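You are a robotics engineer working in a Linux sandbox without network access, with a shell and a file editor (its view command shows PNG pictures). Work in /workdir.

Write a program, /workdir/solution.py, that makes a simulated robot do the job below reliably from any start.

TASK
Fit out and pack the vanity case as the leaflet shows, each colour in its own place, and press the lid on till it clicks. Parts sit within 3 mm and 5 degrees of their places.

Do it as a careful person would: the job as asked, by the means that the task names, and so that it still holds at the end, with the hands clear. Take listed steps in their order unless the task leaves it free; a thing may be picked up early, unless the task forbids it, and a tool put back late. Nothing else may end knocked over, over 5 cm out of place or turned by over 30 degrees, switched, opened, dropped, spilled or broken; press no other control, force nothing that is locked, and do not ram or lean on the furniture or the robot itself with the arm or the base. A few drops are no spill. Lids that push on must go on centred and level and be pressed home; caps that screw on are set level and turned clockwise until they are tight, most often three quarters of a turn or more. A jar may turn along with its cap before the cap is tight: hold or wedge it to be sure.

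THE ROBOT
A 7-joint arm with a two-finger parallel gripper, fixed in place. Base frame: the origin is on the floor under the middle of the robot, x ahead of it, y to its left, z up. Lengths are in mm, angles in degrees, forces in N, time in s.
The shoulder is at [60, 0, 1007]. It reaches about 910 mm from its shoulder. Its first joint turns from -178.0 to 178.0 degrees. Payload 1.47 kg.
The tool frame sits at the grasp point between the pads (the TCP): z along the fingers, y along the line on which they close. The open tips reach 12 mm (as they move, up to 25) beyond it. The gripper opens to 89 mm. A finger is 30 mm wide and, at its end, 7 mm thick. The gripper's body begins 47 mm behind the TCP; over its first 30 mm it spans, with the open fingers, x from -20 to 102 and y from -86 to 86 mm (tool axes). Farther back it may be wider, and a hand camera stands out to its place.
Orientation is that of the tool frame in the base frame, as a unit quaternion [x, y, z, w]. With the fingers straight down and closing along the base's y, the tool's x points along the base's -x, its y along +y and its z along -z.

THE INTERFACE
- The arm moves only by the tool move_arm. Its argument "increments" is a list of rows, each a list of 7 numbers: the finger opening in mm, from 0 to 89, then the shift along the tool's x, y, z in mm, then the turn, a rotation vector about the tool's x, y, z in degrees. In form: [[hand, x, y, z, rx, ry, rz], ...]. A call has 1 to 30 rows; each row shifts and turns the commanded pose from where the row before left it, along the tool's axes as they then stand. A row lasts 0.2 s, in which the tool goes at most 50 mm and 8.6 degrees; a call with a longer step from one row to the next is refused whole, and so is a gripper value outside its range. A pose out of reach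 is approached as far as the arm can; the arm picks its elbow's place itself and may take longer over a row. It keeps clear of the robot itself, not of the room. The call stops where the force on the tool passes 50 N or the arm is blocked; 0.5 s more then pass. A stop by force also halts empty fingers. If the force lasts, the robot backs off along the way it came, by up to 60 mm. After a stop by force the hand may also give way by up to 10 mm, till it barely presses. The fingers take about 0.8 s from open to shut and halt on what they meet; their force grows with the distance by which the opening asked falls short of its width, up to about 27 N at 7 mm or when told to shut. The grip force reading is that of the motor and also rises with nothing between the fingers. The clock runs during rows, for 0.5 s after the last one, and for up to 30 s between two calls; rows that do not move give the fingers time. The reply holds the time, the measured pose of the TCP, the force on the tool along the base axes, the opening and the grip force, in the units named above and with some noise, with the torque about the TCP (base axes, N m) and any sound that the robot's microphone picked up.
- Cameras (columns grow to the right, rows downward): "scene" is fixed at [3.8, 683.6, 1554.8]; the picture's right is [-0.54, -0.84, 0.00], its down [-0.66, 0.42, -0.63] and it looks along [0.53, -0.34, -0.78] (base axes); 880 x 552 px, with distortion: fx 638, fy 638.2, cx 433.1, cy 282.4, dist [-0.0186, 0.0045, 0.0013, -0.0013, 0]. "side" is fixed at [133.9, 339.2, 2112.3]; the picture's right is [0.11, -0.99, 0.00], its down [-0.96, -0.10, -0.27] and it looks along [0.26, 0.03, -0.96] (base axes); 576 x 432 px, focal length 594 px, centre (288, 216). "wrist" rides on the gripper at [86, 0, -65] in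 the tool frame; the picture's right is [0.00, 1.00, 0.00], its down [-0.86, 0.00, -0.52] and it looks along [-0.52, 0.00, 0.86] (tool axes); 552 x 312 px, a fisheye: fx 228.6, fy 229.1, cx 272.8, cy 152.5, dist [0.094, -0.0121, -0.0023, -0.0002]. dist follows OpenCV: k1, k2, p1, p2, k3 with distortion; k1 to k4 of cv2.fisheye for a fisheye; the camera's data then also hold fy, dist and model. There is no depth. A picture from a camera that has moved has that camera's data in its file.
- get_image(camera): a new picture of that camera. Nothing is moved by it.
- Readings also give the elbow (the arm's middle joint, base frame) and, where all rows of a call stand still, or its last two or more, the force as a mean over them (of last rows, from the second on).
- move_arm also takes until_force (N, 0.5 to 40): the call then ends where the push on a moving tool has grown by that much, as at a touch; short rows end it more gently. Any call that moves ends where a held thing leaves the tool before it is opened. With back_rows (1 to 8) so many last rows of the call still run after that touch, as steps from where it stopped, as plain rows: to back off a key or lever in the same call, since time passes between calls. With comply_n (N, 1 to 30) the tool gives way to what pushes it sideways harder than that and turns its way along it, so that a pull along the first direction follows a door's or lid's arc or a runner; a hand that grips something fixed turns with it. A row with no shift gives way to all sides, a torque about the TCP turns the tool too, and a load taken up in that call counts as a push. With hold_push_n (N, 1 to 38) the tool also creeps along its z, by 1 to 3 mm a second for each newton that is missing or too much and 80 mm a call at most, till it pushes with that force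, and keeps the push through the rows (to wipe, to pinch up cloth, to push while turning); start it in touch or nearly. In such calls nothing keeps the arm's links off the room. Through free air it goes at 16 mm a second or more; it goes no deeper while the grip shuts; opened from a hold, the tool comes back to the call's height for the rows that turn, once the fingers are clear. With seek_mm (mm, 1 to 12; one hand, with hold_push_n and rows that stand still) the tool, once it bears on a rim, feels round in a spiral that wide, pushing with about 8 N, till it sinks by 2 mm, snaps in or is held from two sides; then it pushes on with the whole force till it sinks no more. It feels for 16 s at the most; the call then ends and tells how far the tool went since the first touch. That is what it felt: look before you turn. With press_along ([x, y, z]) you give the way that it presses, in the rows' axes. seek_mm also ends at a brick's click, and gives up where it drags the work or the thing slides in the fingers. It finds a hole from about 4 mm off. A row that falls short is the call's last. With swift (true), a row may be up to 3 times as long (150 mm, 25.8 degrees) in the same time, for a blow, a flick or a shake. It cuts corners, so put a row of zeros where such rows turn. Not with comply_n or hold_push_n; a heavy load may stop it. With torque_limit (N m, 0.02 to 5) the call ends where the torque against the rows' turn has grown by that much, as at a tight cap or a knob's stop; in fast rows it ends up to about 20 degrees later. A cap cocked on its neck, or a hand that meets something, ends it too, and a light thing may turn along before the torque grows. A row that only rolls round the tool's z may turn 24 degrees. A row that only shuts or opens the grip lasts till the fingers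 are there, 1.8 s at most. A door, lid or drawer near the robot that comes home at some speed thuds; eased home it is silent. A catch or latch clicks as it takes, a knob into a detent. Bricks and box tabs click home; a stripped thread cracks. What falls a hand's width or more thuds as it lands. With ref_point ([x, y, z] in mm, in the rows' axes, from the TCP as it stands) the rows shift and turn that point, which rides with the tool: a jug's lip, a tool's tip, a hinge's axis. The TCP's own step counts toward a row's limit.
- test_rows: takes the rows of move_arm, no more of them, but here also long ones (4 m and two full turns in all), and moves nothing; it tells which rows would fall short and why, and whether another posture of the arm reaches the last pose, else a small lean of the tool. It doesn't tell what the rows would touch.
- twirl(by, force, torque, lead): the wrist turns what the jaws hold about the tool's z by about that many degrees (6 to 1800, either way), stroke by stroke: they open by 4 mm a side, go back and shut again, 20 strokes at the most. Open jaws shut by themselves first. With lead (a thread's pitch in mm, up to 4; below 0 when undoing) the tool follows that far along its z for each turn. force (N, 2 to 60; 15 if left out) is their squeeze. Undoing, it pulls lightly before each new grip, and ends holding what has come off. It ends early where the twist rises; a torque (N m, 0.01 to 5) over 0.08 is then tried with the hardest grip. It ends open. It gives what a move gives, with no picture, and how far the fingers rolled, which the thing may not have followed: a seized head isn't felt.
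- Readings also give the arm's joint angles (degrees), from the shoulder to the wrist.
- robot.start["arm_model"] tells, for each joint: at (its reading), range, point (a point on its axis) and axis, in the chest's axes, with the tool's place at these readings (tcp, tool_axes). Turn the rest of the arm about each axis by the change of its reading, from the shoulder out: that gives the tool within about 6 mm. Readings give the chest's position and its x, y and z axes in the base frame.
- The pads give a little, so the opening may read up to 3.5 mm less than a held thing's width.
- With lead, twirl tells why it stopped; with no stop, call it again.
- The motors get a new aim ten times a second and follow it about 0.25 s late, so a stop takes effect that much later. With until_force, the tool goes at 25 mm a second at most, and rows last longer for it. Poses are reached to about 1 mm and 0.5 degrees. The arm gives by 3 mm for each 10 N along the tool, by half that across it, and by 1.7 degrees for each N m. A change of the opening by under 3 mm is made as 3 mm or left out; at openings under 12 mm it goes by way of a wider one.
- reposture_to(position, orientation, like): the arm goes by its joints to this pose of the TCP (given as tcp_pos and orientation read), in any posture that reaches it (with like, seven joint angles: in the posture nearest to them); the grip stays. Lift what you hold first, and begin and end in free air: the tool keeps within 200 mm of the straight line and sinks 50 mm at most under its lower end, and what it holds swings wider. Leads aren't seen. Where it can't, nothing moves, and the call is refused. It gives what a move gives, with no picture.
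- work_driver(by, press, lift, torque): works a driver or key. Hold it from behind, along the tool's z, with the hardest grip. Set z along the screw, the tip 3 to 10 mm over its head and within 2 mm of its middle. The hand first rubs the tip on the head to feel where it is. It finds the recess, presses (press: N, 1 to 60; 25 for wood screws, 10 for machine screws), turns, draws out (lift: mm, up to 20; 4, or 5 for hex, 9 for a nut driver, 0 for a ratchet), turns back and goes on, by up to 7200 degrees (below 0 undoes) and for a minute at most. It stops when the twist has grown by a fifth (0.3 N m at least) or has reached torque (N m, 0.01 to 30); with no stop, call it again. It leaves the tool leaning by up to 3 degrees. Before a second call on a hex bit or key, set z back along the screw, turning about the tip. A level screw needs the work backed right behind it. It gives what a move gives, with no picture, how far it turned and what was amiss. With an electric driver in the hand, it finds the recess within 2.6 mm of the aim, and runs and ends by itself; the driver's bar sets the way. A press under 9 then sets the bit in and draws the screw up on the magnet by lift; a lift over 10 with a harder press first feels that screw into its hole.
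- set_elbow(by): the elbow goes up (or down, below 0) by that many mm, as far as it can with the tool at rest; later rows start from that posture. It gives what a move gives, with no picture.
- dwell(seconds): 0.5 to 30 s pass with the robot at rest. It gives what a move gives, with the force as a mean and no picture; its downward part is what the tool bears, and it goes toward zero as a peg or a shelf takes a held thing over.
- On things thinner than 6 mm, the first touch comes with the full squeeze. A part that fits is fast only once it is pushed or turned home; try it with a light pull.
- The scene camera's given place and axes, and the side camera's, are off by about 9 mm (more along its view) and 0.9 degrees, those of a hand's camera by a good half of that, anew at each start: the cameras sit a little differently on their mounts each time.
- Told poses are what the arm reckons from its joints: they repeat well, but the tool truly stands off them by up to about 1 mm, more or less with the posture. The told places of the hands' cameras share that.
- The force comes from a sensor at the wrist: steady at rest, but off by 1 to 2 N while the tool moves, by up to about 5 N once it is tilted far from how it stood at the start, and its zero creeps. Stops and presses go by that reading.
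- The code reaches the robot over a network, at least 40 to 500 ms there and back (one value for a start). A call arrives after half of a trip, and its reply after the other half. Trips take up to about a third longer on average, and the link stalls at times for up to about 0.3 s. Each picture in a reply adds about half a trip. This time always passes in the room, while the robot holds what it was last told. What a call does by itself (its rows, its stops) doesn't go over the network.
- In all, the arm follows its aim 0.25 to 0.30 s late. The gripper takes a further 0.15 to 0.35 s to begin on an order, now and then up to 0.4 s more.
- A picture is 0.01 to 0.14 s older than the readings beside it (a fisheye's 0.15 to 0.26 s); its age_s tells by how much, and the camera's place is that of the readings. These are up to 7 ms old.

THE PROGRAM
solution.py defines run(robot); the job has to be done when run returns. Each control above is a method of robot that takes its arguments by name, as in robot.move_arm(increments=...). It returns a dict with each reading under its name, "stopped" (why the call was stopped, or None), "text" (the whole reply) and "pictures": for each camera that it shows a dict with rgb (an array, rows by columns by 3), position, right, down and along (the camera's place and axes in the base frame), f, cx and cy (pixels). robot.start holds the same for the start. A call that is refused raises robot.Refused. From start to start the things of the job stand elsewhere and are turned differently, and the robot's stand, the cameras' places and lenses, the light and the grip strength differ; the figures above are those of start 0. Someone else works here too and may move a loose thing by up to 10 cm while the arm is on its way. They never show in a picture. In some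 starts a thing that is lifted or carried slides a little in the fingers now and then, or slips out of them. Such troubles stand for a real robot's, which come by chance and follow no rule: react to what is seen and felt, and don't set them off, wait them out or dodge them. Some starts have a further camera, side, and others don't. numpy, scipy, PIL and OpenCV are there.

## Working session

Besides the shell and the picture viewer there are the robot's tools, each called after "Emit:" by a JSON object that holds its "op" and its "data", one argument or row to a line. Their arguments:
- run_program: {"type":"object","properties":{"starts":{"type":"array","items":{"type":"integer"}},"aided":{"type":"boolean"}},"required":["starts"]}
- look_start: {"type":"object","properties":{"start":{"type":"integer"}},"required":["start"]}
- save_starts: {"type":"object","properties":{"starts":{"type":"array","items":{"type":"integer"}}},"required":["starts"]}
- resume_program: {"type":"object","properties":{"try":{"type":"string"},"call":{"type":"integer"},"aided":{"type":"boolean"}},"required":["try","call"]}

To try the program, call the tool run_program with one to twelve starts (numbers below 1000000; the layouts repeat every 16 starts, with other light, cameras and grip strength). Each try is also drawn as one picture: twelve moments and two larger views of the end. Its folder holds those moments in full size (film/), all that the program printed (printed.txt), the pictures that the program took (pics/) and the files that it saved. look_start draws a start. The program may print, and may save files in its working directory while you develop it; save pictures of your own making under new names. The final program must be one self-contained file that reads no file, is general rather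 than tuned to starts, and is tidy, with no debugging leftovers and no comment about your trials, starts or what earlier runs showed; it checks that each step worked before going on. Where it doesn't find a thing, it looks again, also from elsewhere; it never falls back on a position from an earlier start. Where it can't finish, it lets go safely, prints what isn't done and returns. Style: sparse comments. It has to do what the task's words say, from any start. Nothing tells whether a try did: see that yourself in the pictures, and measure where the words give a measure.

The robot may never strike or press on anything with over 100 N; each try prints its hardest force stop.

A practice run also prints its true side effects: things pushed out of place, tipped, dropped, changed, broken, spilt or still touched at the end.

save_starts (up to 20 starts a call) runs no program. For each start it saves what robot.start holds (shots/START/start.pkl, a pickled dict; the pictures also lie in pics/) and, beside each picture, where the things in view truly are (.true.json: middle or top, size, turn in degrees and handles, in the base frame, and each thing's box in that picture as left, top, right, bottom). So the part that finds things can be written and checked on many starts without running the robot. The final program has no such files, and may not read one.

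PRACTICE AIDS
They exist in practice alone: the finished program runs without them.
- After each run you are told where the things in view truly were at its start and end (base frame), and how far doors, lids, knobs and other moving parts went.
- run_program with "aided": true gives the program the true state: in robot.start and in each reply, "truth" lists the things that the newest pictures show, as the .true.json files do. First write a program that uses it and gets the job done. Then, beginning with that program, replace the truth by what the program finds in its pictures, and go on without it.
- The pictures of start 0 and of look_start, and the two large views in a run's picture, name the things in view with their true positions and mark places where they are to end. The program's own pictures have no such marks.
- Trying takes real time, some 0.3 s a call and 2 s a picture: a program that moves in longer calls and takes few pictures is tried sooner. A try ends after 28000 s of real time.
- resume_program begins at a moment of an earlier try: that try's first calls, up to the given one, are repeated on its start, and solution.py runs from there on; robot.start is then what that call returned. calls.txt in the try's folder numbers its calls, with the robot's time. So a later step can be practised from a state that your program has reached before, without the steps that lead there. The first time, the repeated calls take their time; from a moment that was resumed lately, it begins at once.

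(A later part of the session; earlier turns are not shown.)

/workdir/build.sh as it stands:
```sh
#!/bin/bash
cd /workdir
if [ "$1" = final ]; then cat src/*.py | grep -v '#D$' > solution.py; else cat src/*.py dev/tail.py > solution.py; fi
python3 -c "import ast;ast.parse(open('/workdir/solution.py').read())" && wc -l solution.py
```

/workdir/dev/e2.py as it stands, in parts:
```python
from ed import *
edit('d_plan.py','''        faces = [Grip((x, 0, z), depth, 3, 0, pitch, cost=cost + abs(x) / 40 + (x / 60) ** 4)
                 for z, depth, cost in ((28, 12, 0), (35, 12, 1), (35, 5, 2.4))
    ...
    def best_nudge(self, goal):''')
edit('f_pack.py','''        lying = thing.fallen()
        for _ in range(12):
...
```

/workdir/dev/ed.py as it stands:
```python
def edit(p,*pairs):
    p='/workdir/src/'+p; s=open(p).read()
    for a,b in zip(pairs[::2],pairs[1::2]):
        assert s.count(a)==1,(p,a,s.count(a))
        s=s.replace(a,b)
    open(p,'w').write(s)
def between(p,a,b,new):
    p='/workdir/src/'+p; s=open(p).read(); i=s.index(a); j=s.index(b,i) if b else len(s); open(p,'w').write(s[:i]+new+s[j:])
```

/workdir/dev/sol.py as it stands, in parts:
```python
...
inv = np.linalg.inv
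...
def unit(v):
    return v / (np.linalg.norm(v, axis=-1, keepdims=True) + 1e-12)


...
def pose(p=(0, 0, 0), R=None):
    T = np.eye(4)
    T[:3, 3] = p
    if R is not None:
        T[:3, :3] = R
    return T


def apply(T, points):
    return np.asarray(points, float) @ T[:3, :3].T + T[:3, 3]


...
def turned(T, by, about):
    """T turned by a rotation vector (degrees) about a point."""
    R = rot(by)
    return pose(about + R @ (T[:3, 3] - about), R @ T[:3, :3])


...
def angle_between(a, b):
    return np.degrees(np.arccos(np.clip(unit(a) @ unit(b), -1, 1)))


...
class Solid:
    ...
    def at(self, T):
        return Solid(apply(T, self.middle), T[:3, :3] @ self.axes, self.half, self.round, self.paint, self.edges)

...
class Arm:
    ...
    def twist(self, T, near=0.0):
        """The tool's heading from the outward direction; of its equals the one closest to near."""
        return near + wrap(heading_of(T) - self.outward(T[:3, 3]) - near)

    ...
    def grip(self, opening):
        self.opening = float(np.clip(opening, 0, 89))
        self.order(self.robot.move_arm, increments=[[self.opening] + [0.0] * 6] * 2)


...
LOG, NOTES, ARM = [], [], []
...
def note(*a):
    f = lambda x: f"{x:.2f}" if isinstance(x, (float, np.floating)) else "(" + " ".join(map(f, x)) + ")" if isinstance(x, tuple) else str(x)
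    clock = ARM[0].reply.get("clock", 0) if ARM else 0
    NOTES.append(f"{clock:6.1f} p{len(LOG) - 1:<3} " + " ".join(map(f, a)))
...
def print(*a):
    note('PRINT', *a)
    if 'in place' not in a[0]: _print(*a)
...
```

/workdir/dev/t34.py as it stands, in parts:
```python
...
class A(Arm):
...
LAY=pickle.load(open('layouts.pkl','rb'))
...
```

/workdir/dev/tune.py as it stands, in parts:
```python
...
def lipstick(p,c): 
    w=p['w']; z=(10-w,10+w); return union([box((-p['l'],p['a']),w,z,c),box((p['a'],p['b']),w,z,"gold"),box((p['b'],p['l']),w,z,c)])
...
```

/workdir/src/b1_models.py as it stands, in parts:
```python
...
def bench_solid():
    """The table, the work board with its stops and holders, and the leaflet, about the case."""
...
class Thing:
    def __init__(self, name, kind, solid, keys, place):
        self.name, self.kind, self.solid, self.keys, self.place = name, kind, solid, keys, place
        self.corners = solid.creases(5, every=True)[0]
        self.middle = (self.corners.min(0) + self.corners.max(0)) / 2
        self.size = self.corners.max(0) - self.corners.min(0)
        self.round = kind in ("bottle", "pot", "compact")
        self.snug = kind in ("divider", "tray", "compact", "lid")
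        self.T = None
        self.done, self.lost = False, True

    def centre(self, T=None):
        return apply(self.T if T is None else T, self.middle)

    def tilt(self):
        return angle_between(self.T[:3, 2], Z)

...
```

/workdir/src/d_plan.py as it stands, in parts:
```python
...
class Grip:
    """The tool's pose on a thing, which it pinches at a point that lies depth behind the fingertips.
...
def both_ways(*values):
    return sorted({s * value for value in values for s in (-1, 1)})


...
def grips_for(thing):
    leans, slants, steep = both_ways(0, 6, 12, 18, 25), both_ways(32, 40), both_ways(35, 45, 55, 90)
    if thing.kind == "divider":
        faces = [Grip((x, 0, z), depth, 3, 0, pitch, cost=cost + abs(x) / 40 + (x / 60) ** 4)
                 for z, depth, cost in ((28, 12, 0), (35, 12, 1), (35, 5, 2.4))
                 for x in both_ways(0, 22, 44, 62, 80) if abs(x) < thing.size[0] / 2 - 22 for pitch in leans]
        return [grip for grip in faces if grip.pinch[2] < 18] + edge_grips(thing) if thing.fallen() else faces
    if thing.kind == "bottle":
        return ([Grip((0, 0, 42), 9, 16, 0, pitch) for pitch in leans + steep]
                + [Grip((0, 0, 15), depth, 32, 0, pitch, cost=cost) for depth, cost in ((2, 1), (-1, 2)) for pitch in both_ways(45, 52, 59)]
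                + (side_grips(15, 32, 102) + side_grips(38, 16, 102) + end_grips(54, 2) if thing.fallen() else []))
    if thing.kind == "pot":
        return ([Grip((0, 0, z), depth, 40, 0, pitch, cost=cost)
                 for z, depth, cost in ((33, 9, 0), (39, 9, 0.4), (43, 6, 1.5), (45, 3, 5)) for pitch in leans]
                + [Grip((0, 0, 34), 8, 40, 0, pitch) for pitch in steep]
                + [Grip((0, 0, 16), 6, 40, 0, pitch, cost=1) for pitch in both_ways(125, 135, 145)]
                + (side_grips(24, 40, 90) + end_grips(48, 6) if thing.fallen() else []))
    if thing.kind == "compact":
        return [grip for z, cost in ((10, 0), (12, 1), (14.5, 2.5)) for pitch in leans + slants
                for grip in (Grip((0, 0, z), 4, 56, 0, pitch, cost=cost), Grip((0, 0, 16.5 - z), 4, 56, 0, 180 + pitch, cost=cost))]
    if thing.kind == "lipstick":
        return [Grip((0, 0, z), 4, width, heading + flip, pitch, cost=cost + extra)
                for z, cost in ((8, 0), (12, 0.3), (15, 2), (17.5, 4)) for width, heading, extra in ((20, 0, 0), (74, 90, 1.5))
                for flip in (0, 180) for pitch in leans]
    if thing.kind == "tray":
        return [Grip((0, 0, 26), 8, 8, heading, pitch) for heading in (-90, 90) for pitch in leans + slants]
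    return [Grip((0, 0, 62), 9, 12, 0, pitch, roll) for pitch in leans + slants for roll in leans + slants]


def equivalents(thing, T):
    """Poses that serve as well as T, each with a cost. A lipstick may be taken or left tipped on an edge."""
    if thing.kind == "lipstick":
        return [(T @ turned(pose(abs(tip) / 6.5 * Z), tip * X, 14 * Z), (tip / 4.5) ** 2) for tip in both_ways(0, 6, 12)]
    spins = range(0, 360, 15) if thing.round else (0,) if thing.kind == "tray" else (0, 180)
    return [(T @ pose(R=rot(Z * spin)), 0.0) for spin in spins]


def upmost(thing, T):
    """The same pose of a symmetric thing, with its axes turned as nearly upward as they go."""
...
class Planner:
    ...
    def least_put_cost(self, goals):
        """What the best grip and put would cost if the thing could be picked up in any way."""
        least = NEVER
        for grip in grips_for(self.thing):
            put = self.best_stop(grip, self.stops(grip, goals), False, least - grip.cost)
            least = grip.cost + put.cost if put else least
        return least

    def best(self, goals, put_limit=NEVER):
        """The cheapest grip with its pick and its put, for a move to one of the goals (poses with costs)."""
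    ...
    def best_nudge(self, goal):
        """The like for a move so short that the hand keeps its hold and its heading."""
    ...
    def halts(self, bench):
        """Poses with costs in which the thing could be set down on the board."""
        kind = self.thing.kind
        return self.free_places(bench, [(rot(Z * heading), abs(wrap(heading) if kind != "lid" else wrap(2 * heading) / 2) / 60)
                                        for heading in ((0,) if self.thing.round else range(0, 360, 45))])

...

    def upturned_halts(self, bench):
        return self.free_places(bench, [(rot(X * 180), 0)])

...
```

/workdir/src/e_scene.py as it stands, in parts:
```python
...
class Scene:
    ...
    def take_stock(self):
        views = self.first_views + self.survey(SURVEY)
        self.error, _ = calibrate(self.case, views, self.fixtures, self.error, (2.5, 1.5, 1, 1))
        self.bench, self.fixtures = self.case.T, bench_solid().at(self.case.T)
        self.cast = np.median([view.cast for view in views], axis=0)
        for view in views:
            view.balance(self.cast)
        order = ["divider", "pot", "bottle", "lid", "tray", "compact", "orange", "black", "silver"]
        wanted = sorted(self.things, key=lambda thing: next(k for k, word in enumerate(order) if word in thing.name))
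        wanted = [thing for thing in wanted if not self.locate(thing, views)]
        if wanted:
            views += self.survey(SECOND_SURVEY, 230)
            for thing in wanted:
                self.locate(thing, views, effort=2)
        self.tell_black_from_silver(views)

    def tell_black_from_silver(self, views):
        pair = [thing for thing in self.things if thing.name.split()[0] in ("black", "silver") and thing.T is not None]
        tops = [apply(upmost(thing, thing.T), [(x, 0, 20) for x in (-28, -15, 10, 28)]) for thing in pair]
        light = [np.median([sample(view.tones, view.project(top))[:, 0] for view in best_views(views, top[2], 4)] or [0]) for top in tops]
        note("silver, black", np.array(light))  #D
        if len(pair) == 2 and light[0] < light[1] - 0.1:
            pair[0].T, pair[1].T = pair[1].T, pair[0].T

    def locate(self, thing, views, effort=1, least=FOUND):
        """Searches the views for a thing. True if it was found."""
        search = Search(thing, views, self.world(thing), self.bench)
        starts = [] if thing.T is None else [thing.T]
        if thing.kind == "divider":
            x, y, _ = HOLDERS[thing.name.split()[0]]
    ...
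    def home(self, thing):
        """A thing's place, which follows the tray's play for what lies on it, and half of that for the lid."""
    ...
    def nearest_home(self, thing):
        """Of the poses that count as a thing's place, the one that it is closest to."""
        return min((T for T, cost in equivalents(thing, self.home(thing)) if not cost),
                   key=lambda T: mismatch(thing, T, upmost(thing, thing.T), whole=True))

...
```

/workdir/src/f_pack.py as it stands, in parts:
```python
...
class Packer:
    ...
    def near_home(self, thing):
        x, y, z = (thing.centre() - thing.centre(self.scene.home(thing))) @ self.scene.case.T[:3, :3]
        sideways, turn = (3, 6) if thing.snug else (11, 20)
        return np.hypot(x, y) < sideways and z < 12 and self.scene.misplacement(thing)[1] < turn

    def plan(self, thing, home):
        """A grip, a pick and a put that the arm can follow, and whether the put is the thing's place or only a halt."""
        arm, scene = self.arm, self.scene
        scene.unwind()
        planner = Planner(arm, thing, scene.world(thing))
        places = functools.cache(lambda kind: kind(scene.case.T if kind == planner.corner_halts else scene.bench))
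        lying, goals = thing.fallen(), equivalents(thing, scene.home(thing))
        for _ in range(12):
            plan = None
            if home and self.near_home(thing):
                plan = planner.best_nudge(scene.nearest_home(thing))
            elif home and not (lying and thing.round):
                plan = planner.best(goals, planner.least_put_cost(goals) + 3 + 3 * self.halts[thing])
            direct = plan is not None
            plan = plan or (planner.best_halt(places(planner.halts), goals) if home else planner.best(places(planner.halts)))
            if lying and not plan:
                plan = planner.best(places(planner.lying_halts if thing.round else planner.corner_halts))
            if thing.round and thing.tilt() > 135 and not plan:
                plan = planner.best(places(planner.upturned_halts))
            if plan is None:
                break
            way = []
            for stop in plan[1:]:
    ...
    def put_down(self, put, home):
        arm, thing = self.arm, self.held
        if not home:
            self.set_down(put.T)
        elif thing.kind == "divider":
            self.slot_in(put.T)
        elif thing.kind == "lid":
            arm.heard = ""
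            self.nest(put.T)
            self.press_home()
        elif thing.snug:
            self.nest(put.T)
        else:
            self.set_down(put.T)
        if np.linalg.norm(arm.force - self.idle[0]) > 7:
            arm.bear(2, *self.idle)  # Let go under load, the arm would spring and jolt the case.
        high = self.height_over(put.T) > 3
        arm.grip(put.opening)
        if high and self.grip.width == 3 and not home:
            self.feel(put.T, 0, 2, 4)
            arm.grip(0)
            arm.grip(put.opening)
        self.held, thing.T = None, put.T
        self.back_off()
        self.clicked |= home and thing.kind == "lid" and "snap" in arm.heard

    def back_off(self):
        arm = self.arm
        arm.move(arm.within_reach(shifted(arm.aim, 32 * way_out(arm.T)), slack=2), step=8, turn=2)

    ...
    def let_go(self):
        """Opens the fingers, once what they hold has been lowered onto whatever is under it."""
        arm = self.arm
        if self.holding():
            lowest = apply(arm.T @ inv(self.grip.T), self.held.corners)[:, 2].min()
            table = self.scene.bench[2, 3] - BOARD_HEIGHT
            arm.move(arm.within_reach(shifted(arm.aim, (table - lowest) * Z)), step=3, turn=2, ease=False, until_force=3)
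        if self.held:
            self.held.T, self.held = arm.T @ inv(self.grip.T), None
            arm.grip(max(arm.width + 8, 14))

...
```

View /workdir/v/a.png

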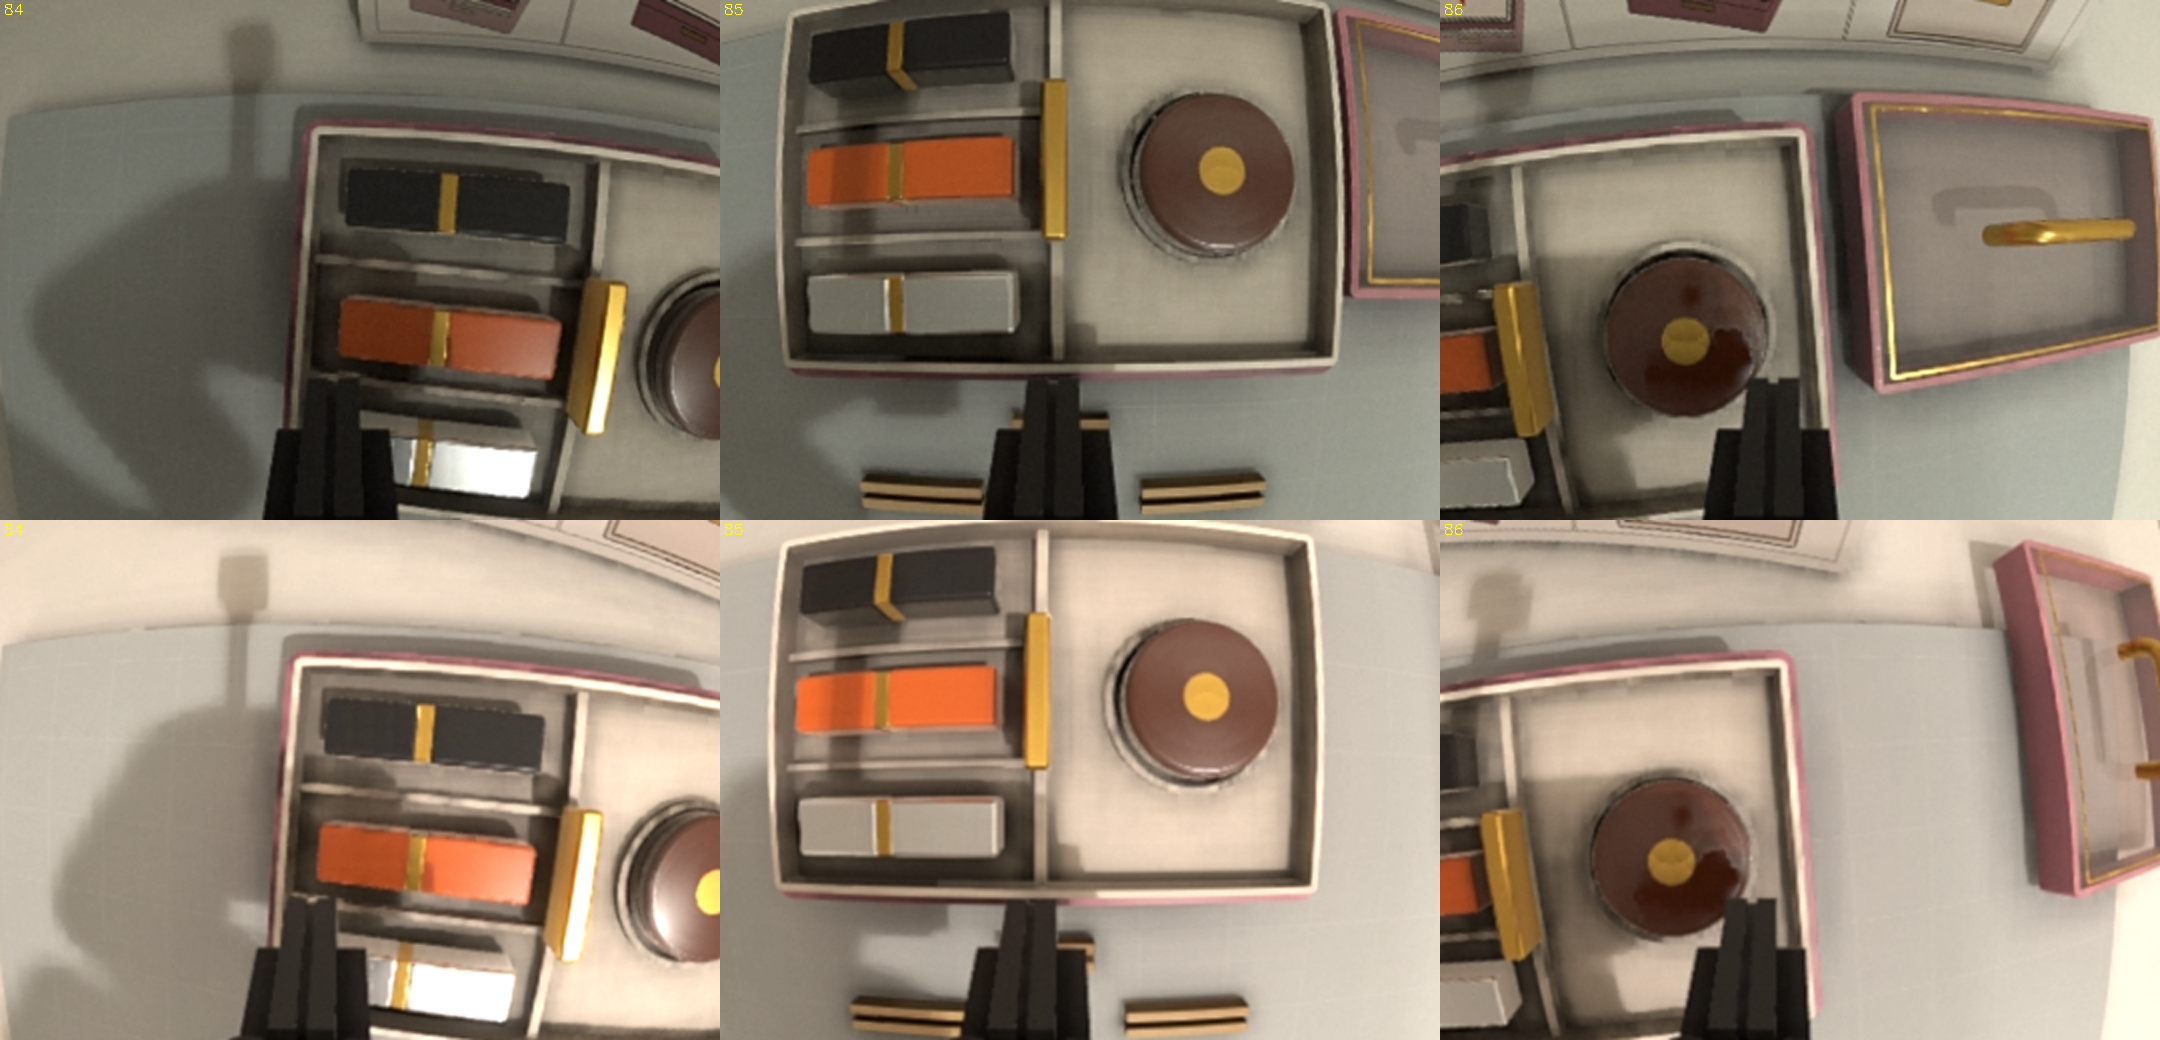

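```bash
cd /workdir/dev; grep -h "lipstick" ../runs/030_start113/notes.txt | grep -v "ends" | cut -c1-150; cat t34.py; sed -n 1,110p ../src/a_geom.py
```

```text
  53.1 p10  locate orange lipstick [1.44 1.43 0.16] err [1.  0.1 0.3] yaw 0 tilt 0
  53.1 p10  locate black lipstick [1.39 1.38 0.83] err [ 0.9 -0.3  0.7] yaw 0 tilt 0
  53.1 p10  locate silver lipstick [1.27 0.36 0.33] err [0.8 0.1 0.4] yaw 0 tilt 0
 948.3 p79  recheck silver lipstick 1.35 0.75 139 0.65 err [1.1 0.2 0.4] yaw 1 tilt 0
 956.7 p79  take silver lipstick 20.00 [-0.13  0.06 -0.19] [-0.4  0.1 -0.8] [ 47.  39. -45. 106.  37.  52. -52.]
 961.5 p80  PRINT silver lipstick: the arm stopped: stopped in row 9: the held thing left the tool; the commanded pose is now the measured one
 975.8 p82  locate silver lipstick [ 1.07  1.04 -0.18] err [1.2 0.1 0.7] yaw 0 tilt 0
 984.2 p83  recheck silver lipstick 1.31 0.70 134 0.72 err [1.1 0.4 0.6] yaw -1 tilt 0
 992.6 p83  take silver lipstick 20.00 [ 0.18 -0.04  0.42] [-0.1  0.  -0.4] [ 46.  40. -44. 104.  36.  53. -51.]
1030.1 p87  inspect silver lipstick 0.49 0.99 312 [1.36 0.9  0.09] [1.63 0.11] err [ 1.2 -0.1  0.6] yaw 0 tilt 0
1030.1 p87  PRINT silver lipstick: in place
1036.9 p88  recheck orange lipstick 1.57 0.88 134 0.77 err [1.5 0.  0.4] yaw -0 tilt 0
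1045.3 p88  take orange lipstick 20.00 [-0.08 -0.08 -0.05] [ 0.3  0.1 -0.3] [ 55.  56. -52.  83.  47.  63.  37.]
1081.0 p92  inspect orange lipstick 0.62 1.19 306 [ 0.65 -0.07  0.06] [0.65 0.94] err [ 1.1 -0.8  0.6] yaw -1 tilt 0
1081.0 p92  PRINT orange lipstick: in place
1087.6 p93  recheck black lipstick 1.43 0.82 134 1.16 err [ 0.2 -0.9  0.7] yaw -0 tilt 0
1095.7 p93  take black lipstick 20.00 [0.28 0.32 0.3 ] [ 0.   0.1 -0.4] [100.  31. -66. 132.  44.  43.  34.]
1106.5 p94  PRINT black lipstick: the arm stopped: stopped in row 8: the held thing left the tool; the commanded pose is now the measured one
1127.5 p96  locate black lipstick [1.13 1.01 1.  ] err [0.5 0.7 2. ] yaw -1 tilt 0
1140.2 p97  recheck black lipstick 1.52 0.83 203 1.98 err [ 1.4 -0.2  2. ] yaw 0 tilt 0
1149.0 p97  take black lipstick 74.00 [ 0.69  0.96 -0.02] [0.3 0.4 0. ] [ 27.  18.   8. 127.   2.  33. 131.]
1189.2 p101 inspect black lipstick 0.50 0.97 323 [ 1.57 -2.13  0.05] [2.64 1.69] err [ 0.4 -0.4  0.6] yaw -1 tilt 0
1203.5 p101 take black lipstick 20.40 [0.34 0.16 0.25] [0.5 0.1 0.4] [36. 47.  6. 67. -5. 60. 89.]
1223.2 p104 inspect black lipstick 0.51 0.97 311 [-0.88 -1.38  0.03] [1.64 1.39] err [ 0.9 -1.2  0.6] yaw -1 tilt 0
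1223.2 p104 PRINT black lipstick: in place
1379.2 p121 audit silver lipstick 1.37 0.68 [1.45 0.36 0.01]
1379.2 p121 audit orange lipstick 1.17 2.67 [0.52 1.5  0.04]
1387.0 p123 inspect orange lipstick 0.64 1.20 311 [0.6  0.03 0.06] [0.6  0.77] err [ 1.  -0.7  0.6] yaw -1 tilt 0
1387.0 p123 audit black lipstick 1.31 1.80 [-0.58 -0.6   0.02]
1387.0 p123 PRINT orange lipstick: in place
"""t34.py FIRST LAST [kinds]: chains of plans from random landing places, ideal execution"""
from lib import *
class A(Arm):
    def __init__(s): s.shoulder=np.array([60,0,1007.])
    def can_follow(s,w): return True
    def contorted(s): return False
RUNS={}
for d in sorted(glob.glob('/workdir/runs/0*/log.pkl')):
    n=d.split('/')[-2]
    if n[:3]>='014' and n[:3] not in ('019','022','023','024','026') and n!='020_start104' and n!='020_start111': RUNS[int(n.split('start')[1])%16]=n
if not os.path.exists('layouts.pkl'):
    out={}
    for k,n in RUNS.items():
        L=rlog(n); i=next(i for i,l in enumerate(L) if i>10 and all(T is not None for T,_ in l['things']))
        out[k]=dict(bench=L[-1]['bench'],case=L[i]['case'],things=[T for T,_ in L[i]['things']])
    pickle.dump(out,open('layouts.pkl','wb'))
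LAY=pickle.load(open('layouts.pkl','rb'))
def setup(seed,kinds):
    rnd=np.random.default_rng(seed); k=sorted(LAY)[seed%len(LAY)]; l=LAY[k]
    S=Scene(A()); S.bench,S.case.T=l['bench'],l['case']; S.fixtures=bench_solid().at(S.bench)
    for t,T in zip(S.things,l['things']): t.T,t.lost=T,False
    th=rnd.choice([t for t in S.things if t.kind in kinds])
    for t in S.things[:S.things.index(th)]: t.T=S.home(t); t.done=True
    W=S.world(th); src=apply(inv(S.bench),th.centre()); dst=th.place[:3,3]
    for _ in range(500):
        p=src[:2]+(dst-src)[:2]*rnd.uniform(0,.35)+rnd.normal(0,45,2)
        if seed>=1000: p=np.array([rnd.uniform(115,380)*(-1 if th.kind in ('bottle','pot') else 1),rnd.uniform(-70,100)])
        over={'bottle':102.5,'pot':rnd.choice([90,90,90,0,180]),'compact':rnd.choice([0,180]),'divider':90}.get(th.kind,0)
        R=rot(Z*rnd.uniform(0,360))@rot(X*over); P=(th.corners-th.middle)@R.T+[*p,0]
        on=abs(p[0])<365 and -230<p[1]<110
        if p[1]<-255 or (abs(p[0])<112 and abs(p[1])<77): continue
        T=S.bench@pose(np.array([*p,-P[:,2].min()-18*(not on)+0.3+(4 if seed>=1000 and S.tray.solid.at(S.tray.T).distances(apply(S.bench,[[*p,2]])).min()<0 else 0)])-R@th.middle,R)
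        if W.distances(apply(T,np.vstack([th.corners,th.solid.skin(6)[0]]))).min()>0.1: break
    th.T=T
    P=Packer.__new__(Packer); P.arm=S.arm; P.scene=S; P.placings,P.halts=collections.Counter(),collections.Counter()
    return k,S,th,P
def chain(seed,kinds):
    k,S,th,P=setup(seed,kinds); steps=[]; t0=time.time(); start=apply(inv(S.bench),th.centre()).round(); tilt=th.tilt(); yaw=wrap(bearing(th.T[:3,2 if th.round else 0])+45)
    def push(thing,tool,shift): thing.T=shifted(thing.T,shift-5*unit(shift)); steps.append(f'push{np.linalg.norm(shift):.0f}')
    def aside(o):
        steps.append('aside:'+o.name.split()[0]); g,pick,put,d=P.plan(o,False); o.T=put.T; P.halts[o]+=1
    P.push,P.shift_aside,P.recover=push,aside,lambda t:None
    sol.print=lambda *a:None
    ok=False
    for n in range(10):
        try:
            lying=th.fallen(); g,pick,put,direct=P.plan(th,True); th.T=put.T; steps.append('home' if direct else f'halt{th.tilt():.0f}'); P.halts[th]+=not direct and not lying
            if direct: ok=True; break
        except Cramped:
            m=len(steps); P.make_room(th)
            if len(steps)==m: steps.append('stuck'); break
    print('OK  ' if ok else 'FAIL',seed,'L',k,th.name,start,f'tilt {tilt:.0f} yaw {yaw:.0f} r {np.linalg.norm((apply(S.bench,start)-S.arm.shoulder)[:2]):.0f}',' '.join(steps),round(time.time()-t0),flush=True)
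if __name__=='__main__':
    seeds=eval(sys.argv[1]); kinds=sys.argv[2].split(',') if len(sys.argv)>2 else ('bottle','pot')
    for s in seeds: chain(s,kinds)
"""Fits out and packs the vanity case as its leaflet shows, then presses the lid home."""
import collections
import contextlib
import copy
import functools
import itertools

import cv2
import numpy as np
from scipy.spatial.transform import Rotation

X, Y, Z = np.eye(3)
inv = np.linalg.inv


class Trouble(Exception):
    """A step that did not work."""


class Cramped(Trouble):
    """A thing that the fingers cannot get at."""


# ---------------------------------------------------------------- geometry

def unit(v):
    return v / (np.linalg.norm(v, axis=-1, keepdims=True) + 1e-12)


def rot(vector):
    return cv2.Rodrigues(np.radians(np.asarray(vector, float)))[0]


def rotvec(R):
    return Rotation.from_matrix(R[:3, :3]).as_rotvec(degrees=True)


def pose(p=(0, 0, 0), R=None):
    T = np.eye(4)
    T[:3, 3] = p
    if R is not None:
        T[:3, :3] = R
    return T


def apply(T, points):
    return np.asarray(points, float) @ T[:3, :3].T + T[:3, 3]


def shifted(T, by):
    return pose(T[:3, 3] + by, T[:3, :3])


def turned(T, by, about):
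    """T turned by a rotation vector (degrees) about a point."""
    R = rot(by)
    return pose(about + R @ (T[:3, 3] - about), R @ T[:3, :3])


def wrap(angle):
    return (angle + 180) % 360 - 180


def bearing(v):
    return np.degrees(np.arctan2(v[1], v[0]))


def angle_between(a, b):
    return np.degrees(np.arccos(np.clip(unit(a) @ unit(b), -1, 1)))


def swing(a, b):
    """The least rotation vector that takes direction a to b."""
    axis = np.cross(a, b)
    if np.linalg.norm(axis) < 1e-9:
        axis = np.cross(a, X if abs(a[0]) < 0.9 else Y)
    return unit(axis) * angle_between(a, b)


def downward(heading, pitch=0.0, roll=0.0):
    """Tool axes with x toward heading; pitch points the fingers toward the camera's side."""
    return rot(Z * heading) @ rot(X * 180) @ rot(Y * pitch) @ rot(X * roll)


def heading_of(R):
    """The heading that tool axes have once their lean is taken out."""
    return bearing((R[0, 0] - R[1, 1], R[1, 0] + R[0, 1]))


class Solid:
    """Painted boxes and cylinders (about their own z)."""
    FIELDS = ("middle", "axes", "half", "round", "paint", "edges")

    def __init__(self, *columns):
        self.middle, self.axes, self.half, self.round, self.paint, self.edges = map(np.asarray, columns)

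    def __add__(self, other):
        return Solid(*(np.concatenate([getattr(self, f), getattr(other, f)]) for f in self.FIELDS))

    def __getitem__(self, which):
        return Solid(*(getattr(self, f)[which] for f in self.FIELDS))

    def __len__(self):
        return len(self.half)

    def at(self, T):
        return Solid(apply(T, self.middle), T[:3, :3] @ self.axes, self.half, self.round, self.paint, self.edges)

    def distances(self, points):
        """Signed distance from each point to each piece."""
```

```bash
cd /workdir/dev; export OMP_NUM_THREADS=1; cp -r ../src ../src_030; cat > e1.py <<'EOF'
from ed import *
edit('b1_models.py',
'''        self.T = None
        self.done, self.lost = False, True
''','''        self.T, self.rolled = None, 0
        self.done, self.lost = False, True
''')
edit('d_plan.py',
'''        return [Grip((0, 0, z), 4, width, heading + flip, pitch, cost=cost + extra)
                for z, cost in ((8, 0), (12, 0.3), (15, 2), (17.5, 4)) for width, heading, extra in ((20, 0, 0), (74, 90, 1.5))
                for flip in (0, 180) for pitch in leans]
''','''        return ([Grip((0, 0, z), 4, width, heading + flip, pitch, cost=cost + extra)
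                 for z, cost in ((8, 0), (12, 0.3), (15, 2), (17.5, 4)) for width, heading, extra in ((20, 0, 0), (74, 90, 1.5))
                 for flip in (0, 180) for pitch in leans]
                + [Grip((0, 0, z), depth, 74, heading, pitch, cost=cost) for z, depth, cost in ((14, 2, 2), (16, 2, 2.5), (12, -1, 3))
                   for heading in (-90, 90) for pitch in both_ways(35, 42, 49, 56) if thing.rolled])
''',
'''    def upturned_halts(self, bench):
''','''    def unrolling_halts(self, bench):
        """The like for a lipstick that is to be turned back by the quarter turn that it has rolled."""
        back = turned(pose(), -self.thing.rolled * X, self.thing.middle)
        return [(A @ back, cost + extra) for T, cost in self.halts(bench) for A, extra in equivalents(self.thing, T)]

    def upturned_halts(self, bench):
''')
edit('e_scene.py',
'''        self.tell_black_from_silver(views)

''','''        self.tell_black_from_silver(views)
        for thing in self.things:
            if thing.kind == "lipstick" and thing.T is not None:
                thing.rolled = self.roll_of(thing)

    def roll_of(self, lipstick):
        """One that lies along the foot of the board has rolled off it, so that its top faces away from the board."""
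        T = inv(self.bench) @ upmost(lipstick, lipstick.T)
        x, y, z = lipstick.centre(T)
        away = np.array([x - np.clip(x, -365, 365), y - np.clip(y, -230, 110), 0])
        side = T[:3, 1] @ unit(away)
        note("roll", lipstick.name, away, z, side)  #D
        return -90 * np.sign(side) if z < -3 and abs(side) > 0.7 and np.linalg.norm(away) < 60 else 0

''')
edit('f_pack.py',
'''            plan = None
            if home and self.near_home(thing):
                plan = planner.best_nudge(scene.nearest_home(thing))
            elif home and not (lying and thing.round):
                plan = planner.best(goals, planner.least_put_cost(goals) + 3 + 3 * self.halts[thing])
            direct = plan is not None
''','''            plan, unrolling = None, thing.rolled and self.halts[thing] < 4
            if home and self.near_home(thing):
                plan = planner.best_nudge(scene.nearest_home(thing))
            elif home and not (lying and thing.round or unrolling):
                plan = planner.best(goals, planner.least_put_cost(goals) + 3 + 3 * self.halts[thing])
            direct = plan is not None
            if unrolling and not plan:
                plan = planner.best(places(planner.unrolling_halts))
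''',
'''        self.held, thing.T = None, put.T
''','''        self.left_at(put.T)
''',
'''    def back_off(self):
''','''    def left_at(self, T):
        thing, self.held = self.held, None
        thing.T = T
        if thing.rolled and not np.allclose(upmost(thing, T), T):
            thing.T, thing.rolled = upmost(thing, T), 0

    def back_off(self):
''',
'''            self.held.T, self.held = arm.T @ inv(self.grip.T), None
''','''            self.left_at(arm.T @ inv(self.grip.T))
''')
EOF
python3 e1.py; rm e1.py; cat > t39.py <<'EOF'
from t34 import *
for k in sorted(LAY):
    l=LAY[k]
    S=Scene(A()); S.bench,S.case.T=l['bench'],l['case']; S.fixtures=bench_solid().at(S.bench)
    for t,T in zip(S.things,l['things']): t.T,t.lost=T,False
    for th in S.things:
        if th.kind=='lipstick': th.rolled=S.roll_of(th)
    for th in S.things:
        if not th.rolled: continue
        for t in S.things[:S.things.index(th)]: t.T=S.home(t); t.done=True
        P=Packer.__new__(Packer); P.arm=S.arm; P.scene=S; P.placings,P.halts=collections.Counter(),collections.Counter()
        print(k,th.name,th.rolled,apply(inv(S.bench),th.centre()).round())
        for n in range(5):
            NOTES.clear(); t0=time.time()
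            g,pick,put,direct=P.plan(th,True); P.held=th; P.left_at(put.T); P.halts[th]+=not direct
            d=lambda s:f"lean {angle_between(s.tool[:3,2],-Z):.0f} cam {s.tool[2,0]:.2f} tw {S.arm.twist(s.tool):.0f} open {s.opening} cost {s.cost:.1f}"
            print('    ',direct,th.rolled,'g',g.cost,g.width,'|',d(pick),'|',d(put),apply(inv(S.bench),th.centre()).round(),f'tilt {th.tilt():.0f} {time.time()-t0:.0f}s')
            if direct: break
EOF
python3 t39.py
```

```text
0 silver lipstick 90.0 [ 184. -257.   -8.]
     False 0 g 2.5 74 | lean 51 cam 0.78 tw 17 open 89 cost 4.9 | lean 35 cam -0.57 tw -12 open 83 cost 5.0 [-220. -180.   11.] tilt 6 2s
     True 0 g 0.3 20 | lean 6 cam 0.00 tw 78 open 38 cost 0.1 | lean 0 cam 0.00 tw 95 open 24 cost 2.8 [-52. -45.  76.] tilt 0 1s
2 silver lipstick -90.0 [ 122. -260.   -7.]
     False 0 g 3 74 | lean 52 cam -0.78 tw -138 open 89 cost 6.2 | lean 41 cam 0.66 tw 4 open 83 cost 3.9 [-220. -100.   10.] tilt 0 3s
     True 0 g 0.3 20 | lean 0 cam 0.00 tw -86 open 38 cost 0.0 | lean 0 cam 0.00 tw -70 open 24 cost 2.7 [-52. -45.  76.] tilt 0 1s
6 silver lipstick -90.0 [ 376. -256.   -8.]
     False 0 g 3 74 | lean 41 cam -0.66 tw -118 open 89 cost 4.3 | lean 49 cam 0.75 tw -66 open 83 cost 8.2 [-200. -100.   11.] tilt 6 3s
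     True 0 g 0.3 20 | lean 6 cam -0.00 tw 26 open 38 cost 0.1 | lean 0 cam 0.00 tw 91 open 24 cost 2.8 [-52. -45.  76.] tilt 0 1s
7 black lipstick -90.0 [ 248. -260.   -8.]
     False 0 g 3 74 | lean 50 cam 0.77 tw 54 open 89 cost 4.1 | lean 41 cam -0.66 tw -88 open 83 cost 4.1 [ 240. -160.   10.] tilt 0 2s
     True 0 g 0.3 20 | lean 0 cam 0.00 tw 0 open 38 cost 0.0 | lean 0 cam 0.00 tw -76 open 24 cost 2.7 [-52.  45.  76.] tilt 0 1s
9 orange lipstick 90.0 [ 321. -263.   -8.]
     False 0 g 2 74 | lean 50 cam 0.76 tw 61 open 89 cost 4.1 | lean 35 cam -0.57 tw -2 open 83 cost 5.3 [-220. -180.   11.] tilt 6 2s
     True 0 g 0.3 20 | lean 6 cam 0.00 tw -92 open 38 cost 0.1 | lean 0 cam 0.00 tw -76 open 29 cost 0.0 [-51.   0.  76.] tilt 0 0s
10 silver lipstick -90.0 [ 142. -263.   -7.]
     False 0 g 2 74 | lean 56 cam 0.83 tw 35 open 89 cost 5.3 | lean 34 cam -0.56 tw 84 open 83 cost 4.8 [-200. -140.   10.] tilt 0 2s
     True 0 g 0.3 20 | lean 0 cam -0.00 tw -5 open 38 cost 0.0 | lean 0 cam 0.00 tw 100 open 24 cost 2.9 [-51. -45.  76.] tilt 0 1s
11 silver lipstick -90.0 [ 137. -251.   -8.]
     False 0 g 2.5 74 | lean 44 cam 0.70 tw 30 open 89 cost 5.4 | lean 35 cam -0.57 tw 78 open 83 cost 6.3 [-200. -140.   11.] tilt 6 1s
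     True 0 g 0.3 20 | lean 6 cam -0.00 tw -10 open 38 cost 0.1 | lean 0 cam 0.00 tw 95 open 24 cost 2.8 [-52. -45.  76.] tilt 0 1s
```

```bash
cd /workdir; ./build.sh
```

```text
2193 solution.py
```

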